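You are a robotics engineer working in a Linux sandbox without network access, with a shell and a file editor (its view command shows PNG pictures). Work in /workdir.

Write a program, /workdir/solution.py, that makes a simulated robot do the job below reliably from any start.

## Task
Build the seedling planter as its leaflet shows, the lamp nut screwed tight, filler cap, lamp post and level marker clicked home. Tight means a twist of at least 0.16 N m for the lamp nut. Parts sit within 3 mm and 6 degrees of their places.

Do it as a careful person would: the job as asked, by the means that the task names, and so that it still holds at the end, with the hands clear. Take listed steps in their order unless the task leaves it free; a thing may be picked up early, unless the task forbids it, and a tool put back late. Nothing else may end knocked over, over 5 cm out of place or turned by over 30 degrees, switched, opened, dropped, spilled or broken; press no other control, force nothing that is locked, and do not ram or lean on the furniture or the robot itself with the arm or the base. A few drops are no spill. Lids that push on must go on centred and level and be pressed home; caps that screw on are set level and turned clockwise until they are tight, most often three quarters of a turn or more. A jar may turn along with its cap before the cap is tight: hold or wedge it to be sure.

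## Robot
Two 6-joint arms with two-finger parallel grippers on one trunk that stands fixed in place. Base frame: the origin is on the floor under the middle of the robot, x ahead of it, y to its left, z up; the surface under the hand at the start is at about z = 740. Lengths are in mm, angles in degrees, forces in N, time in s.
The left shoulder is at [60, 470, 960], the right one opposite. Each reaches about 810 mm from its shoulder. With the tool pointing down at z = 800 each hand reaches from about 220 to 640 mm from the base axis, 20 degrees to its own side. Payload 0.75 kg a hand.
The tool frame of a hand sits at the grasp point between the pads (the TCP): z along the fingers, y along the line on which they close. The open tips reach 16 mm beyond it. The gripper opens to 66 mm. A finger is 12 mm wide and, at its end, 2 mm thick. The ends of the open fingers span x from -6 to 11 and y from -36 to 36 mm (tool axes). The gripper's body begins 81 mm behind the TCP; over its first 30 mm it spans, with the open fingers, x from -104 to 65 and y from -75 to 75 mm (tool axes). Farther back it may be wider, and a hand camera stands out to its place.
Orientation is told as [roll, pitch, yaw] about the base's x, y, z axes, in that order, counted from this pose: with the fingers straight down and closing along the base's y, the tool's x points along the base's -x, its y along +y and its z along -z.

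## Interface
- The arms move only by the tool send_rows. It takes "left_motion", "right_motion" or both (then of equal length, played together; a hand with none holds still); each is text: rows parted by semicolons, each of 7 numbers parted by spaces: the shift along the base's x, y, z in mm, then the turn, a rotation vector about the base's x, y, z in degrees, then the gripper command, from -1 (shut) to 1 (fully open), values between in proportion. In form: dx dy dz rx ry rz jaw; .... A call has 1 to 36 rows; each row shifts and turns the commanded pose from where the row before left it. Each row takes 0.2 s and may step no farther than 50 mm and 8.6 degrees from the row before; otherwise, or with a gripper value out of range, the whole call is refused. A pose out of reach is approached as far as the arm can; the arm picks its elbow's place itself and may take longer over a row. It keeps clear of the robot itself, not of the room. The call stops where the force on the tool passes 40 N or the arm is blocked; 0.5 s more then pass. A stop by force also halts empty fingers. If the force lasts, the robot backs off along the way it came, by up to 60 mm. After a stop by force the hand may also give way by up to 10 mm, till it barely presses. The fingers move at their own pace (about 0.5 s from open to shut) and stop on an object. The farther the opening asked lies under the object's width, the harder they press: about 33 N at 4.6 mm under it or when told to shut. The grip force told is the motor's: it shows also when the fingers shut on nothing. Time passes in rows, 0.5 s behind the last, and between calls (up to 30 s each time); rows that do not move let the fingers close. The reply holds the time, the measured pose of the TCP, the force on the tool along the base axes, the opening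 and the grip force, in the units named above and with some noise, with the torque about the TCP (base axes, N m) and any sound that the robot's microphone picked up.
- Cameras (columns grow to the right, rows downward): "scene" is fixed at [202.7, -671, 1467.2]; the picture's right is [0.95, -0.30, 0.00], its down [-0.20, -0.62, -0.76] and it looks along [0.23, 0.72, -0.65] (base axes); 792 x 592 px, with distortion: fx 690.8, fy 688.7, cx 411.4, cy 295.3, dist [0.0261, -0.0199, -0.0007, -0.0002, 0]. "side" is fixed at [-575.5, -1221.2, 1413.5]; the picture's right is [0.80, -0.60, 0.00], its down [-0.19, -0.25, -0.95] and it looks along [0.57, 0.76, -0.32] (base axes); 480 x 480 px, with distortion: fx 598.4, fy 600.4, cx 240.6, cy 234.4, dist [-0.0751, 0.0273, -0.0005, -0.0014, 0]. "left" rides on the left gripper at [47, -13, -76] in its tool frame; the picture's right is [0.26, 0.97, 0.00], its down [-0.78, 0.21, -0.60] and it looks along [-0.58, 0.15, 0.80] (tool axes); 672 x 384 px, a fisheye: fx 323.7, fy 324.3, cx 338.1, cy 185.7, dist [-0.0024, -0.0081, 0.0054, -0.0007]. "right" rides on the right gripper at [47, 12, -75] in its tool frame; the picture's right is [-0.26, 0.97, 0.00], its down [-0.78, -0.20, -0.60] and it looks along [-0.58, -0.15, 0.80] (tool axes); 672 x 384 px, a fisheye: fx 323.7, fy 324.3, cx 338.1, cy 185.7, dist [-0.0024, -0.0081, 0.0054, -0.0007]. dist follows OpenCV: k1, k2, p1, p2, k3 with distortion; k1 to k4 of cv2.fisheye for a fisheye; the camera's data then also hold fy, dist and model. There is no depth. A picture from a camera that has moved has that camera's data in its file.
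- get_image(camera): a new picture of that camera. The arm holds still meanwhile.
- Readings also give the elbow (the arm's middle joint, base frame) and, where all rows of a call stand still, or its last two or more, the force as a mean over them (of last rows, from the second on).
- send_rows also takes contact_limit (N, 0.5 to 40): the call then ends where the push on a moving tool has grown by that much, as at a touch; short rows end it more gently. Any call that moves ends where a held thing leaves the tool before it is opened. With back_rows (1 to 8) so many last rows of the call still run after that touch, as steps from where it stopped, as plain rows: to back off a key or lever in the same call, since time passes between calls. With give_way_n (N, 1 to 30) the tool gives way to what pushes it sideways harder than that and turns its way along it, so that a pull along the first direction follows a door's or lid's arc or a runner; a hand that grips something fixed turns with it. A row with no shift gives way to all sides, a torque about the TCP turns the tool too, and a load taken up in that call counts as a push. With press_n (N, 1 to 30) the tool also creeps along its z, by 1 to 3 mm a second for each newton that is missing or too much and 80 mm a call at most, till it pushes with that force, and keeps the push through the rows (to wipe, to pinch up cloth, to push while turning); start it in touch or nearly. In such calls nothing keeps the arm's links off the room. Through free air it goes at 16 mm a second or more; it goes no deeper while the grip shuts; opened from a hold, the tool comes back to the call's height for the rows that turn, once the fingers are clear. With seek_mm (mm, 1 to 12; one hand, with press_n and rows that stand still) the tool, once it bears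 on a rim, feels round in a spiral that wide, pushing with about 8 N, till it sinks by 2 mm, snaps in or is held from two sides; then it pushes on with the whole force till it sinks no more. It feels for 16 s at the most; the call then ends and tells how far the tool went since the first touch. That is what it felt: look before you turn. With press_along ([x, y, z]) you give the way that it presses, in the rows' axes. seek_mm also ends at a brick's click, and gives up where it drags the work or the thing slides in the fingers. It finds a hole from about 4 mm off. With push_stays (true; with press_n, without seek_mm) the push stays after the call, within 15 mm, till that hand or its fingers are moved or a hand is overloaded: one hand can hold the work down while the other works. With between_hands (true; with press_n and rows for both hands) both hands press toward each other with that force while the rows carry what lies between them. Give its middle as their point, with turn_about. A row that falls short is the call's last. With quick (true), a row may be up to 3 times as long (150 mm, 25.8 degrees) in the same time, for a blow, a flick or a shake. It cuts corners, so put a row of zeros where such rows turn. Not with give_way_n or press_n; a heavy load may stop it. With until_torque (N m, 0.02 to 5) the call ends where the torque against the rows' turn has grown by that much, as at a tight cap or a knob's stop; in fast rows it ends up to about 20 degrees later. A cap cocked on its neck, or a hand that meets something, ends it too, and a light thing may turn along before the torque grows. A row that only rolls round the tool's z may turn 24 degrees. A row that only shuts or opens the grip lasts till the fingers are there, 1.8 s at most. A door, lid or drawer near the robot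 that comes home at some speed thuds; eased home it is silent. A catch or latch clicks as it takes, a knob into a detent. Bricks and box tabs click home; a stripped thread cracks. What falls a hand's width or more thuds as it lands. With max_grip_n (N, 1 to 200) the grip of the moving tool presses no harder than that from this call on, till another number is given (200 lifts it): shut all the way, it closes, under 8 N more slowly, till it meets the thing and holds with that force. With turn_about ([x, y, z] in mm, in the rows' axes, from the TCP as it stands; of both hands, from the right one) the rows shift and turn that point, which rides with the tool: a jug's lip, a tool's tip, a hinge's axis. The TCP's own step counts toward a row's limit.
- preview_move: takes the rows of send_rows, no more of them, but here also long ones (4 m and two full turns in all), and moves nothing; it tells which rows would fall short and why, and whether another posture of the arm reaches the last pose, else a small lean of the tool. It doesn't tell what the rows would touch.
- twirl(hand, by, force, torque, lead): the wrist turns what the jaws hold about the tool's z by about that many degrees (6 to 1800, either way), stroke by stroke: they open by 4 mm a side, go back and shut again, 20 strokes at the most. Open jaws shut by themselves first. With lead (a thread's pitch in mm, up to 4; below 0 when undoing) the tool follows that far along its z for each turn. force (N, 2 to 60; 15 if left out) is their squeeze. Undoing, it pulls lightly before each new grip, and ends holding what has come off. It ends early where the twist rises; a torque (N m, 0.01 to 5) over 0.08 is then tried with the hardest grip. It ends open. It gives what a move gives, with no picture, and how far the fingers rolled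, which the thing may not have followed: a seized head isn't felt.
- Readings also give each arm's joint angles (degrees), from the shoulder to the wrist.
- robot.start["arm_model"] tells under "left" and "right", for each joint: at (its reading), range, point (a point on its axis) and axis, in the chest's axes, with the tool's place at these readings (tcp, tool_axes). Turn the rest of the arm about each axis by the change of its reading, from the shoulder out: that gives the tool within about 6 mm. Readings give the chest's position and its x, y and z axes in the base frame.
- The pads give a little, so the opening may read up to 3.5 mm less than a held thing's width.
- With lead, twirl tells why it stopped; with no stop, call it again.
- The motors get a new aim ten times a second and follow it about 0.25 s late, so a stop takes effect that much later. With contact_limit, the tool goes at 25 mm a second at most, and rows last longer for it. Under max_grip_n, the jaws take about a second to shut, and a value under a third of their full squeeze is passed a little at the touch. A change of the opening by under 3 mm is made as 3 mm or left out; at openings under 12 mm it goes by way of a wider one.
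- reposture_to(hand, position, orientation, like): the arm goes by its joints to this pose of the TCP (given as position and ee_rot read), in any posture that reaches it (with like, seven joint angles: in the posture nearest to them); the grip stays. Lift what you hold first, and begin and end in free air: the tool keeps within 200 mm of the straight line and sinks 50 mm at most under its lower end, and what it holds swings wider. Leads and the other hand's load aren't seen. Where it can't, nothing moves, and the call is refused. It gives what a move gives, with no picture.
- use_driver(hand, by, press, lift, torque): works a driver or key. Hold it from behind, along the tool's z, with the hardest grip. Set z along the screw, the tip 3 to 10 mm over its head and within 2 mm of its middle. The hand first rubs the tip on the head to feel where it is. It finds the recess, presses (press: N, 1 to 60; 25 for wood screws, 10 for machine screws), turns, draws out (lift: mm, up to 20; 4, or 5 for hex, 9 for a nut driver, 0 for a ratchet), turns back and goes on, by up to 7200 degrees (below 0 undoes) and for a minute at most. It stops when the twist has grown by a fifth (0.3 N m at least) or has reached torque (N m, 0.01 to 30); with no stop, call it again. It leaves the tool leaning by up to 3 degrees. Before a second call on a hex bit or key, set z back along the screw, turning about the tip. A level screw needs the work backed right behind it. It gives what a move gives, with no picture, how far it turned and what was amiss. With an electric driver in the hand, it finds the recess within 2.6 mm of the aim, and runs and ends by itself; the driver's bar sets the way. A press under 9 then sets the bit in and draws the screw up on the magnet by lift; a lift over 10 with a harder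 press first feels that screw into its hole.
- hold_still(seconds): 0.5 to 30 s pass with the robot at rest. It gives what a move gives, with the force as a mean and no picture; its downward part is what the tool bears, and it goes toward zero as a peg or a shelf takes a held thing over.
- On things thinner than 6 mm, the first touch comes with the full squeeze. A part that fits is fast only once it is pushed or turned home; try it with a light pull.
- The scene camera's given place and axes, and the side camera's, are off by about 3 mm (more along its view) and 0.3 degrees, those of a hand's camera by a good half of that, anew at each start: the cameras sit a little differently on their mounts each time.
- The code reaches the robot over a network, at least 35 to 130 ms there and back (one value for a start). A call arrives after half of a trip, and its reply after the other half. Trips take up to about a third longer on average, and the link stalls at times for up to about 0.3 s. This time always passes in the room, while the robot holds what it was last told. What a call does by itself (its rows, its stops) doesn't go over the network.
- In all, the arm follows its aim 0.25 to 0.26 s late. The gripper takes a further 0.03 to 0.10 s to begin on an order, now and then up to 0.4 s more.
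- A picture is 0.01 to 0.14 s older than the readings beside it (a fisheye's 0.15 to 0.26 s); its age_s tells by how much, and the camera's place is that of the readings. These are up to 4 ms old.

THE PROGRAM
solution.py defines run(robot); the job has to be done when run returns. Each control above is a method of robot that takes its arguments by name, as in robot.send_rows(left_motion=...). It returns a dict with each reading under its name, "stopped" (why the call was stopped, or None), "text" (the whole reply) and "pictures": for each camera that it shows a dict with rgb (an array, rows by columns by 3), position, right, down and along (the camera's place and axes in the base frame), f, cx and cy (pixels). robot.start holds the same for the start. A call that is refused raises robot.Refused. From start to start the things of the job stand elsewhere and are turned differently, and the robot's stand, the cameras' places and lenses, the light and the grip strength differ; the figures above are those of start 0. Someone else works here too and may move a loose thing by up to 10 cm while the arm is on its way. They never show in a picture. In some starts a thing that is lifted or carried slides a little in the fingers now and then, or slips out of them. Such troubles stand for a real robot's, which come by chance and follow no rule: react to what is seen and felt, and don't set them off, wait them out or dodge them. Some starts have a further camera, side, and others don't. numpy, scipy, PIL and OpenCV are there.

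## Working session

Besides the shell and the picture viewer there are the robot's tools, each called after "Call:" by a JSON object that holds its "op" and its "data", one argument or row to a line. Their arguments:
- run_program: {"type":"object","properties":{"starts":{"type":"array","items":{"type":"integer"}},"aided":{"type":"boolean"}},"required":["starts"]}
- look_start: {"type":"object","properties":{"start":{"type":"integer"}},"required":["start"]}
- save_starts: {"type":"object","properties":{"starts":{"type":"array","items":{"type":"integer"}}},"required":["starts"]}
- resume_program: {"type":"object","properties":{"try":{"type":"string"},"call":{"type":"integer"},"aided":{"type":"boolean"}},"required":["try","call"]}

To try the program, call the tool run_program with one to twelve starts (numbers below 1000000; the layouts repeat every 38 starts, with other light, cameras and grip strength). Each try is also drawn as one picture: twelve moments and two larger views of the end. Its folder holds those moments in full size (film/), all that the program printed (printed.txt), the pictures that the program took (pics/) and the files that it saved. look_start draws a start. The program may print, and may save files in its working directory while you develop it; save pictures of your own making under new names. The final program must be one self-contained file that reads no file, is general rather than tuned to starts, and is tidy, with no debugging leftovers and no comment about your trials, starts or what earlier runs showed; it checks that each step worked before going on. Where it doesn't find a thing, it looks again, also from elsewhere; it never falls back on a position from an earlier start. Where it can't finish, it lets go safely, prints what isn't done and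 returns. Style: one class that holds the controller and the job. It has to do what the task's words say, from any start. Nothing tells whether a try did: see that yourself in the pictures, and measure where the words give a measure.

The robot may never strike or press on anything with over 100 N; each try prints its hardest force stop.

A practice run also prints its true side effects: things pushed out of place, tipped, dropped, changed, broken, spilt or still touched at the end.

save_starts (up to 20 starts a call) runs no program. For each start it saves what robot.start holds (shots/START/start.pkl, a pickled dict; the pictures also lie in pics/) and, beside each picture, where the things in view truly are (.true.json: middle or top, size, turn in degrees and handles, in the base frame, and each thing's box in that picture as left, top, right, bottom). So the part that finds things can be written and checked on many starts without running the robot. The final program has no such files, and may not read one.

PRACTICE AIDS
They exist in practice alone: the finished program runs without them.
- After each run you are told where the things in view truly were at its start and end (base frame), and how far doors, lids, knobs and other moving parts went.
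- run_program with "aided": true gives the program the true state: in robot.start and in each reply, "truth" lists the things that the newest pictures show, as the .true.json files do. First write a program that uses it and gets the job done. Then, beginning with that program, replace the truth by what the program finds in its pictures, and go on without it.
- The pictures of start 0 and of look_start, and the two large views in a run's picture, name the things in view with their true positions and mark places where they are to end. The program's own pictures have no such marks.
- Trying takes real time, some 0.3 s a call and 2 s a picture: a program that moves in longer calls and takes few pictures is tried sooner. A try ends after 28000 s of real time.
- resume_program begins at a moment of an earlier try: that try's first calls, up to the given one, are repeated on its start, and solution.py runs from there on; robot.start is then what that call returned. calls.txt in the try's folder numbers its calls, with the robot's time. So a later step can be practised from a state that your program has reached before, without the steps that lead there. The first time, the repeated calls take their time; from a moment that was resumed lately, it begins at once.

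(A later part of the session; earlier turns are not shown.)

```bash
cd /workdir; cat src/1_geo.py src/2_eye.py
```

```text
"""Builds the seedling planter with two soft arms and their hand cameras.

Models of the parts are fitted to the edges in the hand cameras' pictures. One Kalman filter holds the
parts' poses and the errors of the arms' readings. The arms are driven in joint space, ahead of their
friction. Lengths are in mm; angles are in radians, but yaw and tilt are in degrees.
"""
import itertools
import math
from types import SimpleNamespace as Bag

import cv2
import numpy as np
from scipy.linalg import block_diag
from scipy.spatial.transform import Rotation

TABLE = 740.0
DEGREE = math.pi / 180
UP = np.array([0.0, 0.0, 1.0])
QUADRANTS = np.array([(-1, -1), (-1, 1), (1, -1), (1, 1)])


# ---------------------------------------------------------------- poses

def skew(v):
    return np.array([[0, -v[2], v[1]], [v[2], 0, -v[0]], [-v[1], v[0], 0]])


def turn(v):
    """Rotation matrix of a rotation vector."""
    return cv2.Rodrigues(np.array(v, float))[0]


def frame(p=(0, 0, 0), R=None):
    T = np.eye(4)
    T[:3, 3] = p
    if R is not None:
        T[:3, :3] = R
    return T


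def upright(x, y, z=TABLE, yaw=0.0):
    return frame((x, y, z), turn((0, 0, yaw * DEGREE)))


def nudge(v):
    """The pose of a shift and a rotation vector."""
    return frame(v[:3], turn(v[3:]))


def inverse(T):
    return frame(-T[:3, :3].T @ T[:3, 3], T[:3, :3].T)


def difference(A, B):
    """The nudge that leads from pose A to pose B, in A's axes."""
    T = inverse(A) @ B
    return np.r_[T[:3, 3], Rotation.from_matrix(T[:3, :3]).as_rotvec()]


def adjoint(T):
    """Carries a small nudge from T's frame to its parent's."""
    A = np.zeros((6, 6))
    A[:3, :3] = A[3:, 3:] = T[:3, :3]
    A[:3, 3:] = skew(T[:3, 3]) @ T[:3, :3]
    return A


def apply(T, P):
    return np.asarray(P, float) @ T[:3, :3].T + T[:3, 3]


def norm(v):
    return np.linalg.norm(v, axis=-1)


def unit(v):
    return v / (norm(v)[..., None] + 1e-12)


def yaw_of(T):
    return math.atan2(T[1, 0], T[0, 0]) / DEGREE


def lean_of(T):
    """The angle between a pose's z and its parent's, in degrees."""
    return math.acos(np.clip(T[2, 2], -1, 1)) / DEGREE


def wrap(angle, period=360.0):
    return (angle + period / 2) % period - period / 2


def pointing(yaw, tilt):
    """The tool's orientation, its fingers swung from straight down toward yaw by tilt."""
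    return frame(R=turn((0, 0, yaw * DEGREE)) @ turn((0, (180 - tilt) * DEGREE, 0)))


# ---------------------------------------------------------------- shapes

# Per colour: log brightness, log red/blue and log greenness, each against the table top; then their spreads.
COLOURS = ['table', 'white', 'black', 'brown', 'blue', 'red', 'green', 'clear', 'wood', 'steel']
TINTS = np.array([(-0.1, 0, 0), (0.25, 0.24, -0.015), (-1.15, 0.08, -0.01), (-0.8, 0.6, -0.01), (-0.4, -0.85, 0.07),
                  (-0.4, 1.25, -0.45), (-0.3, -0.03, 0.19), (-0.05, 0.11, 0.012), (-0.2, 0.9, 0.05),
                  (-0.15, 0.08, -0.01)])
SPREADS = np.array([(0.3, 0.032, 0.018), (0.3, 0.05, 0.022), (0.35, 0.09, 0.05), (0.35, 0.15, 0.045), (0.35, 0.3, 0.08),
                    (0.4, 0.35, 0.2), (0.4, 0.08, 0.07), (0.25, 0.035, 0.02), (0.35, 0.2, 0.06), (0.3, 0.04, 0.02)])
STEEL = COLOURS.index('steel')
TO_TINT = np.array([(1 / 3, 1 / 3, 1 / 3), (1, 0, -1), (-0.5, 1, -0.5)], np.float32)


def lathe(colour, profile, at=(0, 0), core=(0, 0)):
    """A body, or with colour None a hollow: a rising profile of (radius, height, bevel) swept round a rectangle."""
    profile = np.array([(*row, 0)[:3] for row in profile], float)
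    at, core = np.array(at, float), np.array(core, float)
    half = core + profile[:, 0].max()
    return Bag(colour=colour, profile=profile, at=at, core=core,
               lo=np.r_[at - half, profile[0, 1]], hi=np.r_[at + half, profile[-1, 1]])


def rod(colour, radius, z, at=(0, 0), bevel=0.0):
    return lathe(colour, [(radius, z[0]), (radius, z[1], bevel)], at)


def block(colour, half, z, at=(0, 0), bevel=0.0):
    corner = max(bevel, 0.2)
    return lathe(colour, [(corner, z[0], bevel), (corner, z[1], bevel)], at, np.subtract(half, corner))


def filled(parts, P):
    """For each point the number (from 1) of the part that it lies in, else 0."""
    out = np.zeros(P.shape[:-1], int)
    x, y, z = P[..., 0], P[..., 1], P[..., 2]
    for i, part in enumerate(parts):
        lo, hi = part.lo, part.hi
        hit = (z > lo[2]) & (z < hi[2]) & (x > lo[0]) & (x < hi[0]) & (y > lo[1]) & (y < hi[1])
        off = np.maximum(abs(np.c_[x[hit], y[hit]] - part.at) - part.core, 0)
        hit[hit] = np.hypot(*off.T) < np.interp(z[hit], part.profile[:, 1], part.profile[:, 0])
        out[hit] = i + 1 if part.colour else 0
    return out


def distance(parts, P):
    """About how far each point lies outside the parts; hollows are open upward."""
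    out = np.full(len(P), np.inf)
    for part in parts:
        off = abs(P[:, :2] - part.at) - part.core
        side = np.hypot(*np.maximum(off, 0).T) + np.minimum(off.max(1), 0) - part.profile[:, 0].max()
        below = part.lo[2] - P[:, 2]
        if part.colour:
            end = np.maximum(below, P[:, 2] - part.hi[2])
            out = np.minimum(out, np.hypot(np.maximum(side, 0), np.maximum(end, 0)) + np.clip(side, end, None).clip(None, 0))
        else:
            out = np.maximum(out, -np.maximum(side, below))
    return out


def ring(part, radius):
    """Points round a part at that radius from its core, and their outward directions."""
    t = np.linspace(0, 2 * np.pi, int(np.clip(radius * 4.5, 20, 44)) * (radius > 2.5), endpoint=False) + 0.05
    out = [np.c_[np.cos(t), np.sin(t)]]
    points = [np.sign(out[0]) * part.core]
    for a, b in ((0, 1), (1, 0)):
        n = int(min(part.core[b] / 1.2, 12 + part.core[b] / 5))
        along = np.outer((np.arange(n) * 2 + 1 - n) / max(n, 1), np.eye(2)[b] * part.core)
        for side in (-1, 1):
            out.append(np.tile(np.eye(2)[a] * side, (n, 1)))
            points.append(out[-1] * part.core + along)
    out = np.vstack(out)
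    return part.at + np.vstack(points) + radius * out, out


def shape(*parts, bulk=()):
    """A thing's model: its parts, those of their edges that lie on its surface, and their flanks; bulk is only kept clear of."""
    edges, flanks = [], []
    for i, part in enumerate(parts):
        rz = part.profile[:, :2]
        steps = np.diff(np.vstack([[-1, rz[0, 1]], rz, [-1, rz[-1, 1]]]), axis=0)
        faces = unit(np.c_[steps[:, 1], -steps[:, 0]])
        for k, (radius, z, bevel) in enumerate(part.profile):
            P, out = ring(part, radius)
            one = np.ones((len(P), 1))
            if faces[k] @ faces[k + 1] < 0.9:
                edges.append(np.c_[P, z * one, out * faces[k, 0], one * faces[k, 1],
                                   out * faces[k + 1, 0], one * faces[k + 1, 1], bevel * one])
            if k and part.colour and steps[k, 1] > 4:
                free = rz[k - 1, 1] + part.profile[k - 1, 2], z - bevel
                n = int(min((free[1] - free[0]) / 2.2, 30)) + 1
                for height in np.linspace(*free, 2 * n + 1)[1::2]:
                    for corner in np.unique(QUADRANTS * np.sign(part.core), axis=0):
                        flanks.append([*(part.at + corner * part.core), np.interp(height, rz[:, 1], rz[:, 0]), height,
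                                       *faces[k], *corner, i])
    E = np.vstack(edges)
    around = QUADRANTS[:, :1] * E[:, None, 3:6] + QUADRANTS[:, 1:] * E[:, None, 6:9]
    inside = filled(parts, E[:, None, :3] + 0.3 * around)
    colours = np.array([0] + [COLOURS.index(p.colour or 'table') for p in parts])
    count = (inside > 0).sum(1)
    seam = (count == 3) & np.array([len(set(c)) > 2 for c in colours[inside]])
    keep = (count == 1) | seam
    E, inside, seam = E[keep], inside[keep], seam[keep]
    signs = np.where(seam[:, None], QUADRANTS[inside.argmin(1)], -QUADRANTS[inside.argmax(1)])
    lo, hi = np.min([p.lo for p in parts], 0), np.max([p.hi for p in parts], 0)
    return Bag(parts=parts, solids=(*parts, *bulk), colours=colours, lo=lo, hi=hi, middle=(lo + hi) / 2, size=norm(hi - lo) / 2,
               P=E[:, :3], n1=E[:, 3:6] * signs[:, :1], n2=E[:, 6:9] * signs[:, 1:], bevel=E[:, 9] * ~seam, seam=seam,
               part=inside.max(1), flanks=np.tile(flanks, (2, 1)))


def obstacle(model, pose):
    return model, inverse(pose), apply(pose, model.middle)


def contour(model, eye):
    """The model's edges as seen from eye (in its own frame), hidden ones included."""
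    view = unit(eye - model.P)
    a, b = (model.n1 * view).sum(1), (model.n2 * view).sum(1)
    outline = (a * b < 0) & ~model.seam
    across = unit(np.cross(np.cross(model.n1, model.n2), view))
    middle = unit(model.n1 + model.n2)
    across *= np.where((across * middle).sum(1) < 0, -1, 1)[:, None]
    bulge = np.where(outline[:, None], across, middle)
    P = model.P + model.bevel[:, None] * (bulge - model.n1 - model.n2)
    x, y, r, z, nr, nz, cx, cy, part = model.flanks.T
    cos = (r + nz / nr * (z - eye[2])) / (np.hypot(eye[0] - x, eye[1] - y) + 1e-6)
    t = np.arctan2(eye[1] - y, eye[0] - x) + np.arccos(np.clip(cos, -1, 1)) * np.repeat([-1, 1], len(x) // 2)
    c, s = np.cos(t), np.sin(t)
    normal = np.c_[nr * c, nr * s, nz]
    crease = (np.minimum(a, b) > 0.06) & (model.bevel < 1.6)
    return Bag(P=np.vstack([P, np.c_[x + r * c, y + r * s, z]]), across=np.vstack([across, normal]),
               lift=np.vstack([0.6 * bulge + 0.5 * model.bevel[:, None] * middle, 0.6 * normal]),
               outline=np.r_[outline, np.ones(len(x), bool)], part=np.r_[model.part, part.astype(int) + 1],
               seen=np.r_[outline | crease, (abs(cos) < 0.97) & (c * cx >= 0) & (s * cy >= 0)])


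def pierced(model, A, B):
    """For the lines from the points A to B: the first part of the model that each meets (from 1), else 0."""
    d = B - A + 1e-9
    t0, t1 = (model.lo - A) / d, (model.hi - A) / d
    near = np.clip(np.minimum(t0, t1).max(1), 0, 1)
    far = np.clip(np.maximum(t0, t1).min(1), 0, 1)
    hit = np.flatnonzero(far > near)
    out = np.zeros(len(A), int)
    if len(hit):
        n = int(np.clip(model.size, 20, 56))
        t = near[hit, None] + (far - near)[hit, None] * ((np.arange(n) + 0.5) / n) ** 1.3
        inside = filled(model.parts, A[hit, None] + t[..., None] * d[hit, None])
        out[hit] = inside[np.arange(len(hit)), (inside > 0).argmax(1)]
    return out


# ---------------------------------------------------------------- pictures

MOUNT = frame((47.23, -12.4, -75.65), Rotation.from_matrix(
    [[0.256, -0.7758, -0.5767], [0.9667, 0.2054, 0.1527], [0, -0.5966, 0.8025]]).as_matrix())
MOUNTS = {'left': MOUNT, 'right': np.diag([1, -1, 1, 1.0]) @ MOUNT @ np.diag([-1, 1, 1, 1.0])}
# A finger in the tool's frame, y counted outward from its pad: two convex hulls, and three sharp edges.
FINGER_HULLS = [np.array([(-1.2, 0, 16), (9, 0, 16.3), (-1.2, 2.4, 16), (8.5, 2.4, 16), (-28, 7.5, -60), (22, 6, -47),
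                          (21.5, 26, -45), (-28, 26, -60), (22, 6, -66), (22, 26, -66)]),
                np.array([(x, y, z) for y in (4.5, 25.5)
                          for x, z in ((22, -43), (29, -46), (32, -51), (31, -57), (24, -61), (22, -72), (0, -66))])]
FINGER_EDGES = [((-2.39, 0.32, 12.6), (-20.83, 5.38, -39), 30), ((9.28, 3.83, 12.5), (16.47, 18.31, -22.5), 24),
                ((7.8, 0.13, 16.23), (1.2, 0, 15.97), 8)]


def project(pic, P):
    """Pixels of points given in the fisheye camera's frame."""
    k = pic.dist
    r = np.hypot(P[..., 0], P[..., 1]) + 1e-9
    t = np.minimum(np.arctan2(r, P[..., 2]), 1.6)
    t2 = t * t
    bent = t * (1 + t2 * (k[0] + t2 * (k[1] + t2 * (k[2] + t2 * k[3]))))
    return P[..., :2] * (bent / r)[..., None] * pic.focal + pic.centre


def rays(pic, uv):
    """Unit rays of pixels, in the camera's frame."""
    m = (uv - pic.centre) / pic.focal
    for _ in range(3):
        t = norm(m)[:, None] + 1e-9
        P = np.c_[m * np.sin(t) / t, np.cos(t)]
        m = m + (uv - project(pic, P)) / pic.focal
    return P


def pixels(pic, uv):
    """Rows and columns of the nearest pixels."""
    height, width = pic.free.shape
    return (uv[..., 1] + 0.5).astype(int).clip(0, height - 1), (uv[..., 0] + 0.5).astype(int).clip(0, width - 1)


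def picture(data, mount, gap):
    """A hand camera's reply, with the pixels that neither the fingers nor the lens's rim hide."""
    rgb = np.asarray(data['rgb']) + np.float32(3)
    pic = Bag(rgb=rgb, focal=np.array([data['f'], data['fy']]), centre=np.array([data['cx'], data['cy']]),
              dist=np.array(data['dist']))
    rows, columns = np.indices(rgb.shape[:2])
    mask = (np.hypot(columns - pic.centre[0], rows - pic.centre[1]) > 345).astype(np.uint8)
    mask[[0, -1]] = mask[:, [0, -1]] = 1
    t = np.linspace(0, 1, 7)[:, None, None, None]
    for side in (1, -1):
        for hull in FINGER_HULLS:
            P = apply(inverse(mount), (hull + [0, gap / 2, 0]) * [1, side, 1])
            lines = project(pic, P[:, None] + t * (P - P[:, None])).round().astype(np.int32)
            for a, b, c in itertools.combinations(range(len(P)), 3):
                cv2.fillPoly(mask, [np.vstack([lines[:, a, b], lines[:, b, c], lines[:, c, a]])], 1)
    pic.free = cv2.dilate(mask, np.ones((7, 7), np.uint8)) == 0
    return pic


def table_colour(pic, about, reach):
    """Log brightness, redness and greenness of the lit table top, sought within reach of about; None if little is seen."""
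    tint = np.log(cv2.GaussianBlur(pic.rgb, (0, 0), 1.5)[pic.free][::3]) @ TO_TINT.T
    tint = tint[(abs(tint[:, 1:] - about[1:]) < reach).all(1) & (tint[:, 0] > 3.9)]
    if len(tint) < 2500:
        return None
    counts, bins = np.histogram(tint[:, 1], 110, (-0.8, 0.3))
    tint = tint[abs(tint[:, 1] - bins[np.convolve(counts, np.ones(5), 'same').argmax()] - 0.005) < 0.04]
    return np.median(tint[tint[:, 0] >= np.median(tint[:, 0])], 0) if len(tint) else None


def develop(pic, table):
    """Adds the picture's colours, balanced on the table top, and each pixel's chance of being each colour."""
    rgb = pic.rgb / np.float32(np.exp(np.linalg.solve(TO_TINT, table)))
    pic.linear = cv2.GaussianBlur(rgb, (0, 0), 0.7) @ TO_TINT.T
    tint = cv2.split(np.log(cv2.GaussianBlur(rgb, (0, 0), 1.1)) @ TO_TINT.T)
    odds = np.zeros((len(COLOURS), *pic.free.shape), np.float32)
    for i in range(STEEL):
        miss = sum(((layer - float(m)) / float(s)) ** 2 for layer, m, s in zip(tint, TINTS[i], SPREADS[i]))
        odds[i] = 1 / float(SPREADS[i].prod()) / np.square(np.square(1 + miss / 10) * (1 + miss / 10))
    pic.chance = odds / (odds.sum(0) + 0.5)
    pic.chance[STEEL] = pic.chance[COLOURS.index('white')] + pic.chance[COLOURS.index('clear')]


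def visible_edges(pic, model, pose, others=()):
    """The seen edges of a model at pose (camera's frame) and the colours on both sides; others are (model, pose)."""
    eye = inverse(pose)[:3, 3]
    c = contour(model, eye)
    uv = project(pic, apply(pose, c.P))
    start = c.P + c.lift
    bare = np.flatnonzero(c.seen)
    bare = bare[pierced(model, start[bare], eye) == 0]
    i = bare[pic.free[pixels(pic, uv[bare])]]
    end = start + 300 * unit(c.P - eye)
    behind = np.zeros(len(start), int)
    for other, place in others:
        there = inverse(place) @ pose
        i = i[pierced(other, apply(there, start[i]), apply(there, eye)) == 0]
        hit = other.colours[pierced(other, apply(there, start[i]), apply(there, end[i]))]
        behind[i] = np.where(hit > 0, hit, behind[i])
    hit = model.colours[pierced(model, start[i], end[i])]
    inner, outer = model.colours[c.part[i]], np.where(hit > 0, hit, behind[i])
    return placed(pic, pose, Bag(P=c.P[i], across=c.across[i], inner=inner, outer=outer, outline=c.outline[i],
                                 border=c.outline[i] & (inner != outer), share=len(i) / max(len(bare), 1)))


def placed(pic, pose, edges):
    """Gives edges their pixels and normals at pose, and how far each moves along its normal with a nudge of the pose."""
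    P, across = apply(pose, edges.P), edges.across @ pose[:3, :3].T
    edges.uv = project(pic, P)
    slope = (project(pic, P[:, None] + 0.01 * np.eye(3)) - edges.uv[:, None]) / 0.01
    along = np.einsum('nij,ni->nj', slope, np.cross(across, P))
    normal = unit(np.c_[-along[:, 1], along[:, 0]])
    edges.normal = normal * np.sign(np.einsum('nij,ni,nj->n', slope, across, normal))[:, None]
    moves = np.einsum('nij,nj->ni', slope, edges.normal) @ pose[:3, :3]
    edges.moves = np.c_[moves, np.cross(edges.P, moves)]
    return edges


def find_edges(pic, edges, reach):
    """How far along its normal each edge truly lies (pixels), and how clear it is (0 to 1)."""
    steps = np.arange(-reach - 1.5, reach + 1.6, 0.5)
    side = np.c_[-edges.normal[:, 1], edges.normal[:, 0]][:, None]
    spots = edges.uv[:, None] + steps[:, None] * edges.normal[:, None]
    line = sum(cv2.remap(pic.linear, (spots + k * side).astype(np.float32), None, cv2.INTER_LINEAR,
                         borderMode=cv2.BORDER_REPLICATE) for k in (-1.2, 0, 1.2)) / 3
    drop = line[:, :-4] - line[:, 4:]
    light = np.exp(TINTS[:, :1])
    colours = np.c_[light, light * TINTS[:, 1:]]
    key = unit((colours[edges.inner] - colours[edges.outer]) * [0.12, 0.6, 1]) * [0.3, 0.8, 1]
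    plain = ~edges.border | (edges.inner == STEEL)
    # Among other parts the shade washes colours out, so there the step in brightness counts by itself too.
    shaded = 0.2 * drop[..., 0] * np.sign(key[:, :1]) * (edges.outer[:, None] > 0)
    strength = np.where(plain[:, None], 0.25 * abs(drop[..., 0]), np.maximum((drop * key[:, None]).sum(2), shaded))
    a, b, c = strength[:, :-2], strength[:, 1:-1], strength[:, 2:]
    score = ((b >= a) & (b > c)) * np.clip(b, 0, 0.06) * np.exp(-0.5 * (steps[3:-3] / (0.6 * reach)) ** 2)
    rows, best = np.arange(len(score)), score.argmax(1)
    a, b, c = a[rows, best], b[rows, best], c[rows, best]
    offset = steps[3:-3][best] + 0.25 * np.clip((a - c) / (a - 2 * b + c - 1e-9), -1, 1)
    return offset, (score[rows, best] > 0) * np.clip((b - 0.008) / 0.04, 0, 1) * np.where(plain, 0.5, 1)


def contrast(pic, edges, chosen, shifts, depth):
    """For each shift (pixels): how well the chosen edges part their own colour from the rest, from -1 to 1."""
    i = np.flatnonzero(chosen & (edges.inner != STEEL))
    i = i[::len(i) // 90 + 1]
    inside, outside = (pixels(pic, edges.uv[i] + shifts[:, None] + k * depth * edges.normal[i]) for k in (-1, 1))
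    step = pic.chance[(edges.inner[i], *inside)] - pic.chance[(edges.inner[i], *outside)]
    return (step * pic.free[inside] * pic.free[outside]).sum(1) / max(len(i), 1)


def fit(pic, model, pose, spread, others, farthest):
    """Fits a model to the picture from pose (camera's frame), whose nudge has the covariance spread, within farthest pixels.

    Gives the pose found, what the picture alone tells about a nudge of it, and how well it fits; None if out of view.
    """
    edges = visible_edges(pic, model, pose, others)
    if edges.border.sum() < 10:
        return None
    doubt = min(3 * np.sqrt(((edges.moves @ spread) * edges.moves).sum(1).max()), farthest)
    move = np.zeros(6)
    if doubt > 4:
        steps = np.linspace(-1, 1, 2 * int(min(doubt, 18)) + 1) * min(doubt, 70)
        shifts = np.stack(np.meshgrid(steps, steps), -1).reshape(-1, 2)
        score = contrast(pic, edges, edges.border, shifts, 1 + steps[1] - steps[0]) - 0.15 * (norm(shifts) / doubt) ** 2
        weighted = edges.moves.T * 5 / len(edges.P)
        move = spread @ np.linalg.solve(np.eye(6) + weighted @ edges.moves @ spread,
                                        weighted @ edges.normal @ shifts[score.argmax()])
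    first = min(doubt, 4 + 40 * model.size / norm(apply(pose, model.middle)), 14)
    for k, reach in enumerate([r for r in (14, 10, 7, 5) if r <= first] + [4, 3, 2, 2]):
        found = pose @ nudge(move)
        if doubt > 4 and (k == 0 or reach == 3):
            edges = visible_edges(pic, model, found, others)
            if edges.border.sum() < 10:
                return None
        offset, clear = find_edges(pic, placed(pic, found, edges), reach)
        weight = clear / (1 + (3 * offset / reach) ** 2) ** 2 / max(0.5, reach / 3) ** 2
        # The last column lets the whole outline swell, as blur and errors of the model make it seem to.
        swell = edges.outline * (0.25 + 0.1 * norm(edges.moves[:, :3]))
        moves = np.c_[edges.moves, swell]
        sums = (moves.T * weight) @ np.c_[moves, offset]
        sums = sums[:6] - np.outer(sums[:6, 6], sums[6]) / (sums[6, 6] + 1)
        weights, pull = sums[:, :6], sums[:, 7]
        move = spread @ np.linalg.solve(np.eye(6) + weights @ spread, pull + weights @ move)
    close = (abs(offset) < 0.8 + 0.25 * norm(edges.moves[:, :3])) & (clear > 0.1)
    # Borders in the shade of other parts may not show, so those against the table can vouch for the fit alone.
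    score, support, parting = max((close[chosen].mean() + max(parting, 0) / 2, close[chosen].mean(), parting)
                                  for chosen in (edges.border, edges.border & (edges.outer == 0))
                                  if chosen.sum() >= min(20, edges.border.sum())
                                  for parting in contrast(pic, edges, chosen, np.zeros((1, 2)), 2.5))
    return Bag(pose=found, weights=weights, pull=pull, edges=edges, count=edges.border.sum(), share=edges.share,
               support=support, contrast=parting, score=score, hits=(close & (abs(offset) < 1)).sum(), doubt=doubt)


def fit_mount(pic, mount, gap):
    """The camera's true pose on the tool, from the open fingers' edges in its picture."""
    P = np.vstack([np.linspace(a, b, n) for a, b, n in FINGER_EDGES])
    along = np.vstack([np.tile(np.subtract(b, a), (n, 1)) for a, b, n in FINGER_EDGES])
    P, along, out = (np.vstack([v, v * [1, -1, 1]]) for v in (P + [0, gap / 2, 0], along, P - [4, 2, 0]))
    across = np.cross(along, P - mount[:3, 3])
    black = np.full(len(P), COLOURS.index('black'))
    edges = Bag(P=P, across=unit(across * (across * out).sum(1)[:, None]), inner=black, outer=0 * black, border=black > 0)
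    prior = np.diag(np.array([1.5, 1.5, 1.8, 0.002, 0.002, 0.002]) ** -2.0)
    move = np.zeros(6)
    for reach in (16, 14, 10, 6, 4, 3, 2, 2):
        found = mount @ nudge(move)
        offset, clear = find_edges(pic, placed(pic, inverse(found), edges), reach)
        moves = -edges.moves @ adjoint(found)
        weighted = moves.T * clear / (1 + (2 * offset / reach) ** 2) ** 2 / max(0.7, reach / 4) ** 2
        move = move + np.linalg.solve(weighted @ moves + prior, weighted @ offset - prior @ move)
    return mount @ nudge(move)


def silhouette(pic, model, pose):
    """About the pixels that a model covers at pose (camera's frame), with a margin."""
    covered, uv = np.zeros(pic.free.shape, np.uint8), project(pic, apply(pose, model.P)).astype(np.int32)
    for part in np.unique(model.part):
        cv2.fillConvexPoly(covered, cv2.convexHull(uv[model.part == part]), 1)
    return cv2.dilate(covered, np.ones((5, 5), np.uint8)) > 0


def grain(pic):
    """The direction of the edge at each pixel, as a doubled angle, so that it is the same in any light."""
    level = np.log(cv2.GaussianBlur(pic.rgb, (0, 0), 1.2) + np.float32(8))
    slope = cv2.Sobel(level, -1, 1, 0) + 1j * cv2.Sobel(level, -1, 0, 1)
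    doubled = (slope * slope).sum(2) / ((abs(slope) ** 2).sum(2) + 0.15)
    return np.dstack([doubled.real, doubled.imag]).astype(np.float32)


def unmoved(before, now):
    """Whether a patch of an earlier picture's grain fits the present grain best where it was."""
    fits = cv2.matchTemplate(np.pad(now, ((12, 12), (12, 12), (0, 0))), before, cv2.TM_CCORR)
    return fits[11:14, 11:14].max() >= max(fits.max(), 0.35 * (before ** 2).sum())


def patches(pic, camera, chance, height, cell, swell):
    """The likely pixels, cast onto a level plane: the middles of the cells of each connected patch."""
    rows, columns = np.nonzero(cv2.blur(chance, (3, 3))[::2, ::2] > 0.55)
    sight = rays(pic, 2.0 * np.c_[columns, rows]) @ camera[:3, :3].T
    sight = sight[sight[:, 2] < -0.3]
    spots = camera[:2, 3] + sight[:, :2] * ((height - camera[2, 3]) / sight[:, 2:])
    grid = np.zeros((np.ptp(WORK_AREA, axis=0) // cell + 1).astype(int), np.uint8)
    grid[tuple(((spots[within(spots, WORK_AREA)] - WORK_AREA[0]) // cell).astype(int).T)] = 1
    count, labels = cv2.connectedComponents(cv2.dilate(grid, np.ones((2 * swell + 1,) * 2, np.uint8)))
    return [(np.argwhere(labels == k) + 0.5) * cell + WORK_AREA[0] for k in range(1, count)
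            if 0.15 < grid[labels == k].sum() / 100]


def guesses(pic, camera, model, rests, unknown):
    """Poses on the table, the likeliest first, at which the model's outline would bound its colours among unknown.

    They start from its first part, unless that is upright steel, which mirrors the table.
    """
    first = 1 + (model.colours[1] == STEEL and lean_of(rests[0]) < 1)
    body = model.parts[first - 1]
    seed, size = (body.lo + body.hi) / 2, norm(body.hi - body.lo) / 2
    cell = np.clip(min(size / 10, (body.hi - body.lo)[0] / 4), 2, 9)
    own = pic.chance[np.unique(model.colours)[1:]].sum(0)
    found = []
    for spots in patches(pic, camera, pic.chance[model.colours[first]] * unknown, apply(rests[0], seed)[2], cell, 2):
        spots = spots[::len(spots) // 900 + 1]
        for rest in rests:
            shifts = np.c_[spots - apply(rest, seed)[:2], np.zeros(len(spots))]
            eye = apply(inverse(rest), camera[:3, 3] - np.median(shifts, 0))
            c = contour(model, eye)
            i = np.flatnonzero(c.outline & c.seen & ((model.colours[c.part] != STEEL) | (c.part == first)))
            i = i[::len(i) // 90 + 1]
            start, sight = c.P[i] + c.lift[i], 300 * unit(c.P[i] - eye)
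            i = i[pierced(model, start, start - sight) + pierced(model, start, start + sight) == 0]
            inside, outside = (pixels(pic, project(pic, apply(inverse(camera), shifts[:, None] + apply(rest, P))))
                               for P in (c.P[i] - cell * c.across[i], c.P[i] + cell * c.across[i]))
            step = np.where(pic.free[inside] & pic.free[outside], own[inside] * unknown[inside] - own[outside], 0.15)
            score = step.sum(1) / max(len(i), 1)
            found += [(score[k], frame(shifts[k]) @ rest) for k in np.argsort(-score)[:40] if score[k] > 0.3]
    poses = []
    for _, pose in sorted(found, key=lambda entry: -entry[0]):
        if all(norm(apply(pose, seed) - apply(p, seed)) > size or np.trace(p[:3, :3].T @ pose[:3, :3]) < 0.9 for p in poses):
            poses.append(pose)
    return poses[:6]


def within(P, area):
    return ((P[..., :2] > area[0]) & (P[..., :2] < area[1])).all(-1)
```

```bash
cd /workdir; cat src/3_models.py
```

```text
# ---------------------------------------------------------------- the kit

WORK_AREA = np.array([(190, -490), (860, 650)])
HOLES = [(x, -22) for x in (-105, -35, 35, 105)]
STEM, NECK, FENCE, SOCKET = (105, 30), (-105, 30), (-45, 28.2), (0, 78.2)


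def on_side(foot, top):
    """The pose of a thing that lies on two points (radius, height) of its profile."""
    slope = math.atan2(top[0] - foot[0], top[1] - foot[1])
    return frame((-top[1] / 2, 0, foot[0] * math.cos(slope) - foot[1] * math.sin(slope)), turn((0, math.pi / 2 - slope, 0)))


def kind(parts, grips, fold=24, count=1, drop=0, sure=1.0, fallen=(), waist=(), squeeze=200, holder=(), bulk=()):
    """A kind of part: it looks the same fold times in a turn, and a fit that scores sure is taken to be it.

    Its grips, the best first, are (pinch point, the tool's possible yaws, width); they press with no more than squeeze.
    It is let go drop above its seat. At first it stands in its holder, if it has one; later it may rest in other ways.
    A long one is carried lying by the grips at its waist.
    """
    parked = frame(-parts[0].lo[2] * UP) if holder else STANDING
    return Bag(model=shape(*parts, bulk=bulk), standing=shape(*holder, *parts, bulk=bulk), grips=grips, fold=fold, count=count,
               drop=drop, sure=sure, squeeze=squeeze, parked=parked, rests=[*fallen, *[parked] * len(holder)],
               waist=waist or grips)


ANY, ALONG, ACROSS = range(0, 360, 15), (0, 180), (90, 270)
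STANDING = np.eye(4)
ON_EDGE = frame((0, 9, 123), turn((math.pi / 2, 0, 0)))
UPSIDE_DOWN = frame(22.8 * UP, turn((0, math.pi, 0)) @ turn((-2.2 * DEGREE, 0, 0)))
HOLDER = block('wood', (21.7, 21.7), (0, 30))
KINDS = {
    'trough': kind([lathe('green', [(10.1, 0, 4.5), (10.7, 62, 2.4)], core=(134.1, 49.1)),
                    block('green', (17.7, 19.5), (0, 62), (0, 76.5)),
                    lathe(None, [(5.7, 6), (5.7, 62, 2.4)], core=(134.1, 49.1)), block(None, (8.3, 8.3), (20, 62), SOCKET),
                    block('black', (19.15, 15.1), (6, 12.5), FENCE), block(None, (17.95, 13.9), (6, 12.5), FENCE),
                    rod('black', 17.6, (6, 16), STEM), rod(None, 16.5, (6, 16), STEM)],
                   [((142.3, -10, 48), ACROSS, 6), ((-112, -57.3, 48), ALONG, 6), ((0, -57.3, 48), ALONG, 6)], fold=1, sure=1.1),
    'deck': kind([block('white', (145, 59.2), (7, 10.5)), block('white', (26, 6), (8, 33.5), (0, 19.8), 1.5),
                  rod('white', 13.3, (9, 22.7), NECK), rod(None, 10.2, (7, 22.7), NECK), rod(None, 5.2, (7, 10.5), STEM),
                  *[rod(None, 17.4, (7, 10.5), at) for at in HOLES]], [((0, 19.8, 20), ALONG, 12)], fold=1, sure=1.1),
    'head': kind([block('white', (11, 40), (0, 18.3), (0, -50)), block('white', (13.9, 13.9), (0, 22.3)),
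                  block(None, (8.3, 8.3), (0, 22.3)), block('white', (124.8, 23), (0, 18.3), (0, -100), 3.8)],
                 [((0, 0, 11), [270], 28), ((0, 0, 11), [90], 28)], fold=1, sure=1.1, fallen=[ON_EDGE, UPSIDE_DOWN]),
    'post': kind([block('steel', (7.95, 7.95), (5, 175)), block('black', (11.6, 11.6), (149.7, 155)),
                  rod('steel', 2.7, (174, 189), bevel=0.5)], [((0, 0, 166), ALONG + ACROSS, 16)], fold=4, sure=0.85,
                 fallen=[on_side((7.95, 5), (11.6, 149.7))], holder=[HOLDER],
                 waist=[((0, 0, z), ALONG, 16) for z in (92, 108, 76, 124, 60, 138, 45)]),
    'pump': kind([block('black', (17, 13), (0, 24.6), bevel=1.5), rod('blue', 6.9, (24.6, 50), bevel=1)],
                 [((0, 0, 18), ACROSS, 34), ((0, 0, 18), ALONG, 26), ((0, 0, 37), ANY, 14)], fold=2,
                 fallen=[on_side((17, 0), (17, 25)), on_side((13, 0), (13, 25)) @ upright(0, 0, 0, 90)]),
    'pot': kind([lathe('black', [(14, 0), (17.2, 32)]), rod('black', 20.1, (32, 41), bevel=0.3),
                 lathe(None, [(12, 3), (14.7, 41)])], [((0, 0, 37), ANY, 40)], count=4, drop=4,
                fallen=[on_side((14, 0), (20.1, 32))]),
    'plug': kind([lathe('brown', [(11.5, 0), (14.6, 50)])], [((0, 0, 43), ANY, 29)], count=4, drop=5,
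                 fallen=[on_side((11.5, 0), (14.6, 50))], bulk=[rod('green', 9, (50, 61))]),
    'dome': kind([lathe('clear', [(23, 0), (21.6, 41, 8.5)])], [((0, 0, z), ANY, 45) for z in (24, 29, 33)], count=4,
                 sure=0.6, squeeze=10, fallen=[on_side((23, 0), (21.9, 33))]),
    'float': kind([rod('white', 15, (0, 18.5), bevel=1), lathe('white', [(4.05, 18.5), (4.05, 83), (2.7, 85)])],
                  [((0, 0, 34), ANY, 8), ((0, 0, 60), ANY, 8)],
                  fallen=[on_side((15, 0), (15, 18)), on_side((15, 18), (4, 83))]),
    'cap': kind([rod('blue', 16.4, (0, 15.7), bevel=1)], [((0, 0, 9.5), ANY, 33)]),
    'nut': kind([lathe('black', [(14.7, 0, 2), (14.7, 16.5, 0.5)])], [((0, 0, 9.5), ANY, 29)], sure=0.85),
    'marker': kind([lathe('red', [(8, 0), (8, 11), (5, 15)])], [((0, 0, 8), ANY, 16)], fallen=[on_side((8, 0), (8, 11))]),
}
ELBOW_ROOM = shape(rod('black', 90, (0, 50)))
LEAFLET = kind([block('white', (150, 212), (-4, 1), (150, 0))], [], fold=1, sure=0.8)
LEAFLET_SLOPE = frame(R=turn((0, -60 * DEGREE, 0)))
# Kept clear of: the robot's stand, the wall, and the strip of the table that begins to the right of the kit.
SURROUNDINGS = [obstacle(shape(block('black', half, (0, height))), upright(*at))
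                for at, half, height in (((23, 0), (160, 700), 95), ((550, 760), (500, 100), 600))]
STRIP = shape(block('black', (400, 200), (0, 45), (600, -245)))
WORKPLACES = [upright(x, y, yaw=180) for x, y in ((392, 20), (392, 8), (384, 32), (376, 44), (370, 56))]
PINCH = np.array([4, 0, 11.0])
TILTS = (0, 10, -10, 20, -20, 30, -30, 38, -38, 45, -45, 52, -52)


def fitting(parent, seat, entry, reach=0, lean=0, slack=2, force=0, shake=0, play=(3, 5), tilts=TILTS, pinch=PINCH):
    """How a part goes in: its seat on its parent, how high above it they first meet, and the push that clicks it home.

    It enters leaning by so many degrees, with slack between its leading side and the wall there. That side is reach
    from its axis, below 0 where it goes over a peg. It is shaken down with that force, and may then seem off its seat
    by play (mm, degrees). The tool holds it at its point pinch, by one of the tilts.
    """
    return Bag(parent=parent, seat=frame(seat), entry=entry, reach=reach, lean=lean * DEGREE, slack=slack * bool(lean),
               force=force, shake=shake, play=np.multiply(play, (1, DEGREE)), tilts=tilts, pinch=pinch)


# The leaflet's steps, in its order.
FITTINGS = {
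    'pump': [fitting('trough', (*FENCE, 6), 6.5, 21, 7)],
    'float': [fitting('trough', (*STEM, 6), 10, 15, 7)],
    'deck': [fitting('trough', (0, 0, 56), 28, shake=2, play=(3, 1.4))],
    'marker': [fitting('deck', (*STEM, 26.5), 8.5, force=22)],
    'cap': [fitting('deck', (*NECK, 11), 11.7, -16, 7, force=22)],
    'pot': [fitting('deck', (*at, -21.5), 32) for at in HOLES[::-1]],
    'plug': [fitting('deck', (*at, -19.5), 39) for at in HOLES[::-1]],
    'dome': [fitting('deck', (*at, 10.5), 9, -23, 6, play=(4.5, 8)) for at in HOLES[::-1]],
    'post': [fitting('trough', (*SOCKET, 26.5), 30.5, 11, 8, 4, force=22, tilts=(0, -38, -45, -52))],
    'head': [fitting('post', (0, 0, 155), 20, -11, 8, 3)],
    'nut': [fitting('post', (0, 0, 182.6), 7.4, tilts=(0,), pinch=np.array([1, 0, 11.0]))],
}
BENEATH = {'plug': 'pot', 'dome': 'plug'}
# Ways to move a thing on the table; the second, by the very fingertips, is for one at the end of the arm's reach.
SHIFTS = [fitting(None, (0, 0, 0), 24, tilts=TILTS + (48, -48, 55, -55)),
          fitting(None, (0, 0, 0), 24, tilts=(48, -48, 52, -52, 55, -55, 58), pinch=PINCH + 7 * UP)]
# The way to move a fallen thing as it lies.
FLAT = fitting(None, (0, 0, 0), 24, tilts=[side * tilt for tilt in (90, 75, 105, 60, 120, 45, 135) for side in (1, -1)])
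STROKE, NUT_PRESS, TIGHT = 148 * DEGREE, 5, 0.3
EASY = 6


def lamps_on_top(pic, pose):
    """Whether the lamp head, taken to be at pose (camera's frame), shows its underside's yellow lamps on its top."""
    at = pixels(pic, project(pic, apply(pose, lattice(range(-112, 113, 4), range(-118, -81, 3), [18.3], 0)[:, :3])))
    yellow = np.log(pic.rgb[..., 0] / pic.rgb[..., 2])
    dots = (cv2.GaussianBlur(yellow, (0, 0), 1) - cv2.GaussianBlur(yellow, (0, 0), 3))[at][pic.free[at]]
    return pose[:3, 2] @ pose[:3, 3] < 0 and len(dots) > 200 and (dots > 0.05).mean() > 0.02


def towed(start, point, marks):
    """The poses that the trough slides through as a point of it is drawn from mark to mark."""
    route = [start]
    for mark in marks:
        at = apply(route[-1], point)[:2]
        arm, step = at - route[-1][:2, 3], mark - at
        T = upright(0, 0, yaw=yaw_of(route[-1]) + (arm[0] * step[1] - arm[1] * step[0]) / (125 ** 2 + arm @ arm) / DEGREE)
        route.append(frame(np.r_[mark - apply(T, point)[:2], 0]) @ T)
    return route


# ---------------------------------------------------------------- an arm

UPPER_ARM, FOREARM, WRIST = np.array([59.6, 0, 300]), 300.0, 199.8
FLANGE = np.array([[0, 0, 1], [0, 1, 0], [-1, 0, 0.0]])
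LIMITS = np.array([(-160, -98, -64, -168, 8, -170), (160, 69.2, 82, 168, 120, 170)]) * DEGREE
OVERRUN = np.array([10, 2, 2, 5, 3, 4.5]) * DEGREE
COMPLIANCE = np.array([0.27, 0.43, 0.3, 2.0, 0.9, 1.0]) * DEGREE / 1000
FRICTION = np.array([0.13, 1.1, 0.5, 0.2, 0.22, 0.18]) * DEGREE
LOCAL_LAG = np.array([0.04, 0.12, 0.12, 0.08, 0.1, 0.06]) * DEGREE


def forward(shoulder, q):
    """The tool's pose at the joint angles q, and a point on each joint's axis with its direction."""
    upper = turn((0, 0, q[0])) @ turn((0, q[1], 0))
    fore = upper @ turn((0, q[2], 0)) @ turn((q[3], 0, 0))
    hand = fore @ turn((0, q[4], 0)) @ turn((q[5], 0, 0))
    elbow = shoulder + upper @ UPPER_ARM
    wrist = elbow + FOREARM * fore[:, 0]
    return (frame(wrist + WRIST * hand[:, 0], hand @ FLANGE), np.array([shoulder, shoulder, elbow, wrist, wrist, wrist]),
            np.array([UP, upper[:, 1], upper[:, 1], fore[:, 0], fore[:, 1], hand[:, 0]]))


def backward(shoulder, tool):
    """The joint angles of a tool's pose, elbow up; a stretched arm if it is out of reach."""
    x, y, z = tool[:3, 3] - WRIST * tool[:3, 2] - shoulder
    span, upper = math.hypot(x, y, z), math.hypot(*UPPER_ARM)
    bend = math.acos(max(-1, min(1, (span ** 2 - upper ** 2 - FOREARM ** 2) / (2 * upper * FOREARM))))
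    rise = math.atan2(z, math.hypot(x, y)) + math.atan2(FOREARM * math.sin(bend), upper + FOREARM * math.cos(bend))
    crank, swing = math.atan2(UPPER_ARM[2], UPPER_ARM[0]), math.atan2(y, x)
    M = turn((0, rise - bend, 0)) @ turn((0, 0, -swing)) @ tool[:3, :3] @ FLANGE.T
    return np.array([swing, crank - rise, bend - crank, math.atan2(M[1, 0], -M[2, 0]),
                     math.acos(max(-1, min(1, M[0, 0]))), math.atan2(M[0, 1], M[0, 2])])


def torques(points, axes, at, force):
    """The joints' torques (N mm) from a force at a point of the tool."""
    return (axes * np.cross(at - points, force)).sum(1)


def weight_on_joints(shoulder, q):
    """About what the arm's own weight puts on each joint, in N m."""
    tool, points, axes = forward(shoulder, q)
    masses = [(tool[:3, 3] - 110 * tool[:3, 2], 6), (points[3], 3), (points[2], 2)]
    return sum(torques(points, axes, at, -0.008 * UP) * (np.arange(6) < joints) for at, joints in masses)


def lattice(x, y, z, radius):
    """Balls of a radius at all combinations of these coordinates."""
    return np.array([(*p, radius) for p in itertools.product(x, y, z)], float)


def hand_balls(opening):
    """Balls (x, y, z, radius) in the tool's frame that stand for the hand with its cameras."""
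    finger = [lattice(np.linspace(*x, 3), y, [z], radius) for x, y, z, radius in (
        ((-1, 9), (0, 2.4), 16, 0), ((-4, 10.5), (0.8, 5.7), 8, 0.5), ((-7, 12), (1.6, 9), 0, 1),
        ((-11, 15), (2.6, 13), -10, 1), ((-15, 18), (3.5, 17), -20, 1.5), ((-21, 22), (6, 15, 23.5), -35, 2),
        ((-26, 30), (8, 17, 25), -50, 3), ((-20, 20), (30, 40), -59, 4))]
    finger = np.vstack(finger) + [0, opening / 2, 0, 0]
    return np.vstack([finger, finger * [1, -1, 1, 1], lattice((-18, 0, 18), np.linspace(-71, 71, 11), [-89], 8),
                      lattice((28, 45, 62), (-18, 0, 18), (-75, -90), 10),
                      lattice((-35, -55, -75, -96), (-15, 15), (-108, -134), 12),
                      lattice([0], [0], (-125, -150, -175, -200), 42)])


def grasp(point, yaw, tilt, pinch=PINCH):
    """The tool's pose in a thing's frame when it pinches that point."""
    return frame(point) @ pointing(yaw, tilt) @ frame(-pinch)


def model_of(thing, rest):
    """How a thing on the table shows; once it is lost its holder, which may be empty, no longer counts."""
    return thing.kind.standing if rest is STANDING and not thing.lost else thing.kind.model


def swung(base, angle):
    """A held thing's pose in the tool's frame, once it has swung between the fingertips by so many degrees."""
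    return frame(PINCH, turn((0, angle * DEGREE, 0))) @ frame(-PINCH) @ base


def points_of(model, pose, radius=0):
    """Some points of a model's edges and flanks at a pose, as balls."""
    P = np.vstack([model.P, model.flanks[:, [0, 1, 3]]])
    P = apply(pose, P[::len(P) // 200 + 1])
    return np.c_[P, np.full(len(P), radius)]


def lifted(T, rise):
    return frame((0, 0, rise)) @ T


def backed(tool, way):
    """A tool's pose drawn back; a tilted one turns a little steeper, so that the wrist stays bent at full reach."""
    return frame(apply(tool, -way * UP), turn(np.cross(UP, tool[:3, 2]) * way / 500) @ tool[:3, :3])


def lifting(thing, start, how):
    """The poses that a thing is lifted through. A lying post held by its head would swing, so it is first raised on its foot."""
    poses = [start]
    if thing.name == 'post' and lean_of(start) > 45 and how is not FLAT:
        foot, axis = np.r_[start[:2, 3] + 5 * start[:2, 2], TABLE], unit(np.cross(start[:3, 2], UP))
        poses = [frame(foot, turn(axis * angle * DEGREE)) @ frame(-foot) @ start for angle in range(0, 73, 18)]
    return poses[1:] + [lifted(poses[-1], 45 if start[2, 3] > TABLE + 3 else 38 if thing.name == 'post' else 22)]


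def awkwardness(tool):
    """A cost for a tilted tool, and for a camera that looks at the fingertips from low down."""
    sight = tool[:3, :3] @ unit(PINCH - MOUNT[:3, 3] * [1, 0, 1])
    return ((180 - lean_of(tool)) / 35) ** 2 + (max(math.acos(-sight[2]) / DEGREE - 42, 0) / 20) ** 2


def straight(start, goal):
    way = difference(start, goal)
    return [start @ nudge(way * share) for share in np.linspace(0, 1, int(norm(way[:3]) / 12) + 2)]


def paced(shoulder, path, fastest=42):
    """The rows along a path of joint angles: slow at both ends, and within a row's limits between."""
    tools = [forward(shoulder, q)[0] for q in path]
    steps = np.array([difference(a, b) for a, b in zip(tools, tools[1:])])
    way = np.r_[0, np.cumsum(np.maximum(norm(steps[:, :3]), 310 * norm(steps[:, 3:])) + 1e-6)]
    marks = [0]
    while marks[-1] < way[-1]:
        marks.append(marks[-1] + min(fastest, 10 + 0.8 * marks[-1], 2.5 + 0.5 * (way[-1] - marks[-1])))
    return np.array([np.interp(marks[1:], way, joint) for joint in path.T]).T


HOVER, STAGE, PICK_SPARE, PLACE_SPARE = 50, 17, 18, 9
# What the arm's error model leaves over, and the least error of a fit.
LOCAL_ERROR = np.array([0.6, 0.6, 0.6, 0.12 * DEGREE, 0.12 * DEGREE, 0.12 * DEGREE])
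FIT_ERROR = np.array([0.15, 0.15, 0.2, 0.15 * DEGREE, 0.15 * DEGREE, 0.1 * DEGREE])
SURVEY = [[(450, 90), (570, 70), (540, 280), (690, 430), (430, 450)],
          [(450, -40), (570, -30), (540, -210), (690, -320), (420, -330)]]
SEARCH_SPOTS = np.array([(x, y) for y in (60, 260, 480, -140, -340) for x in (340, 520, 700)])
# Nothing is set down by the narrow gap between the robot's stand and the trough's workplace.
PARKING_SPOTS = np.array([(x, y) for x in range(262, 600, 20) for y in range(-420, 560, 20) if x > 290 or abs(y) > 130])
```

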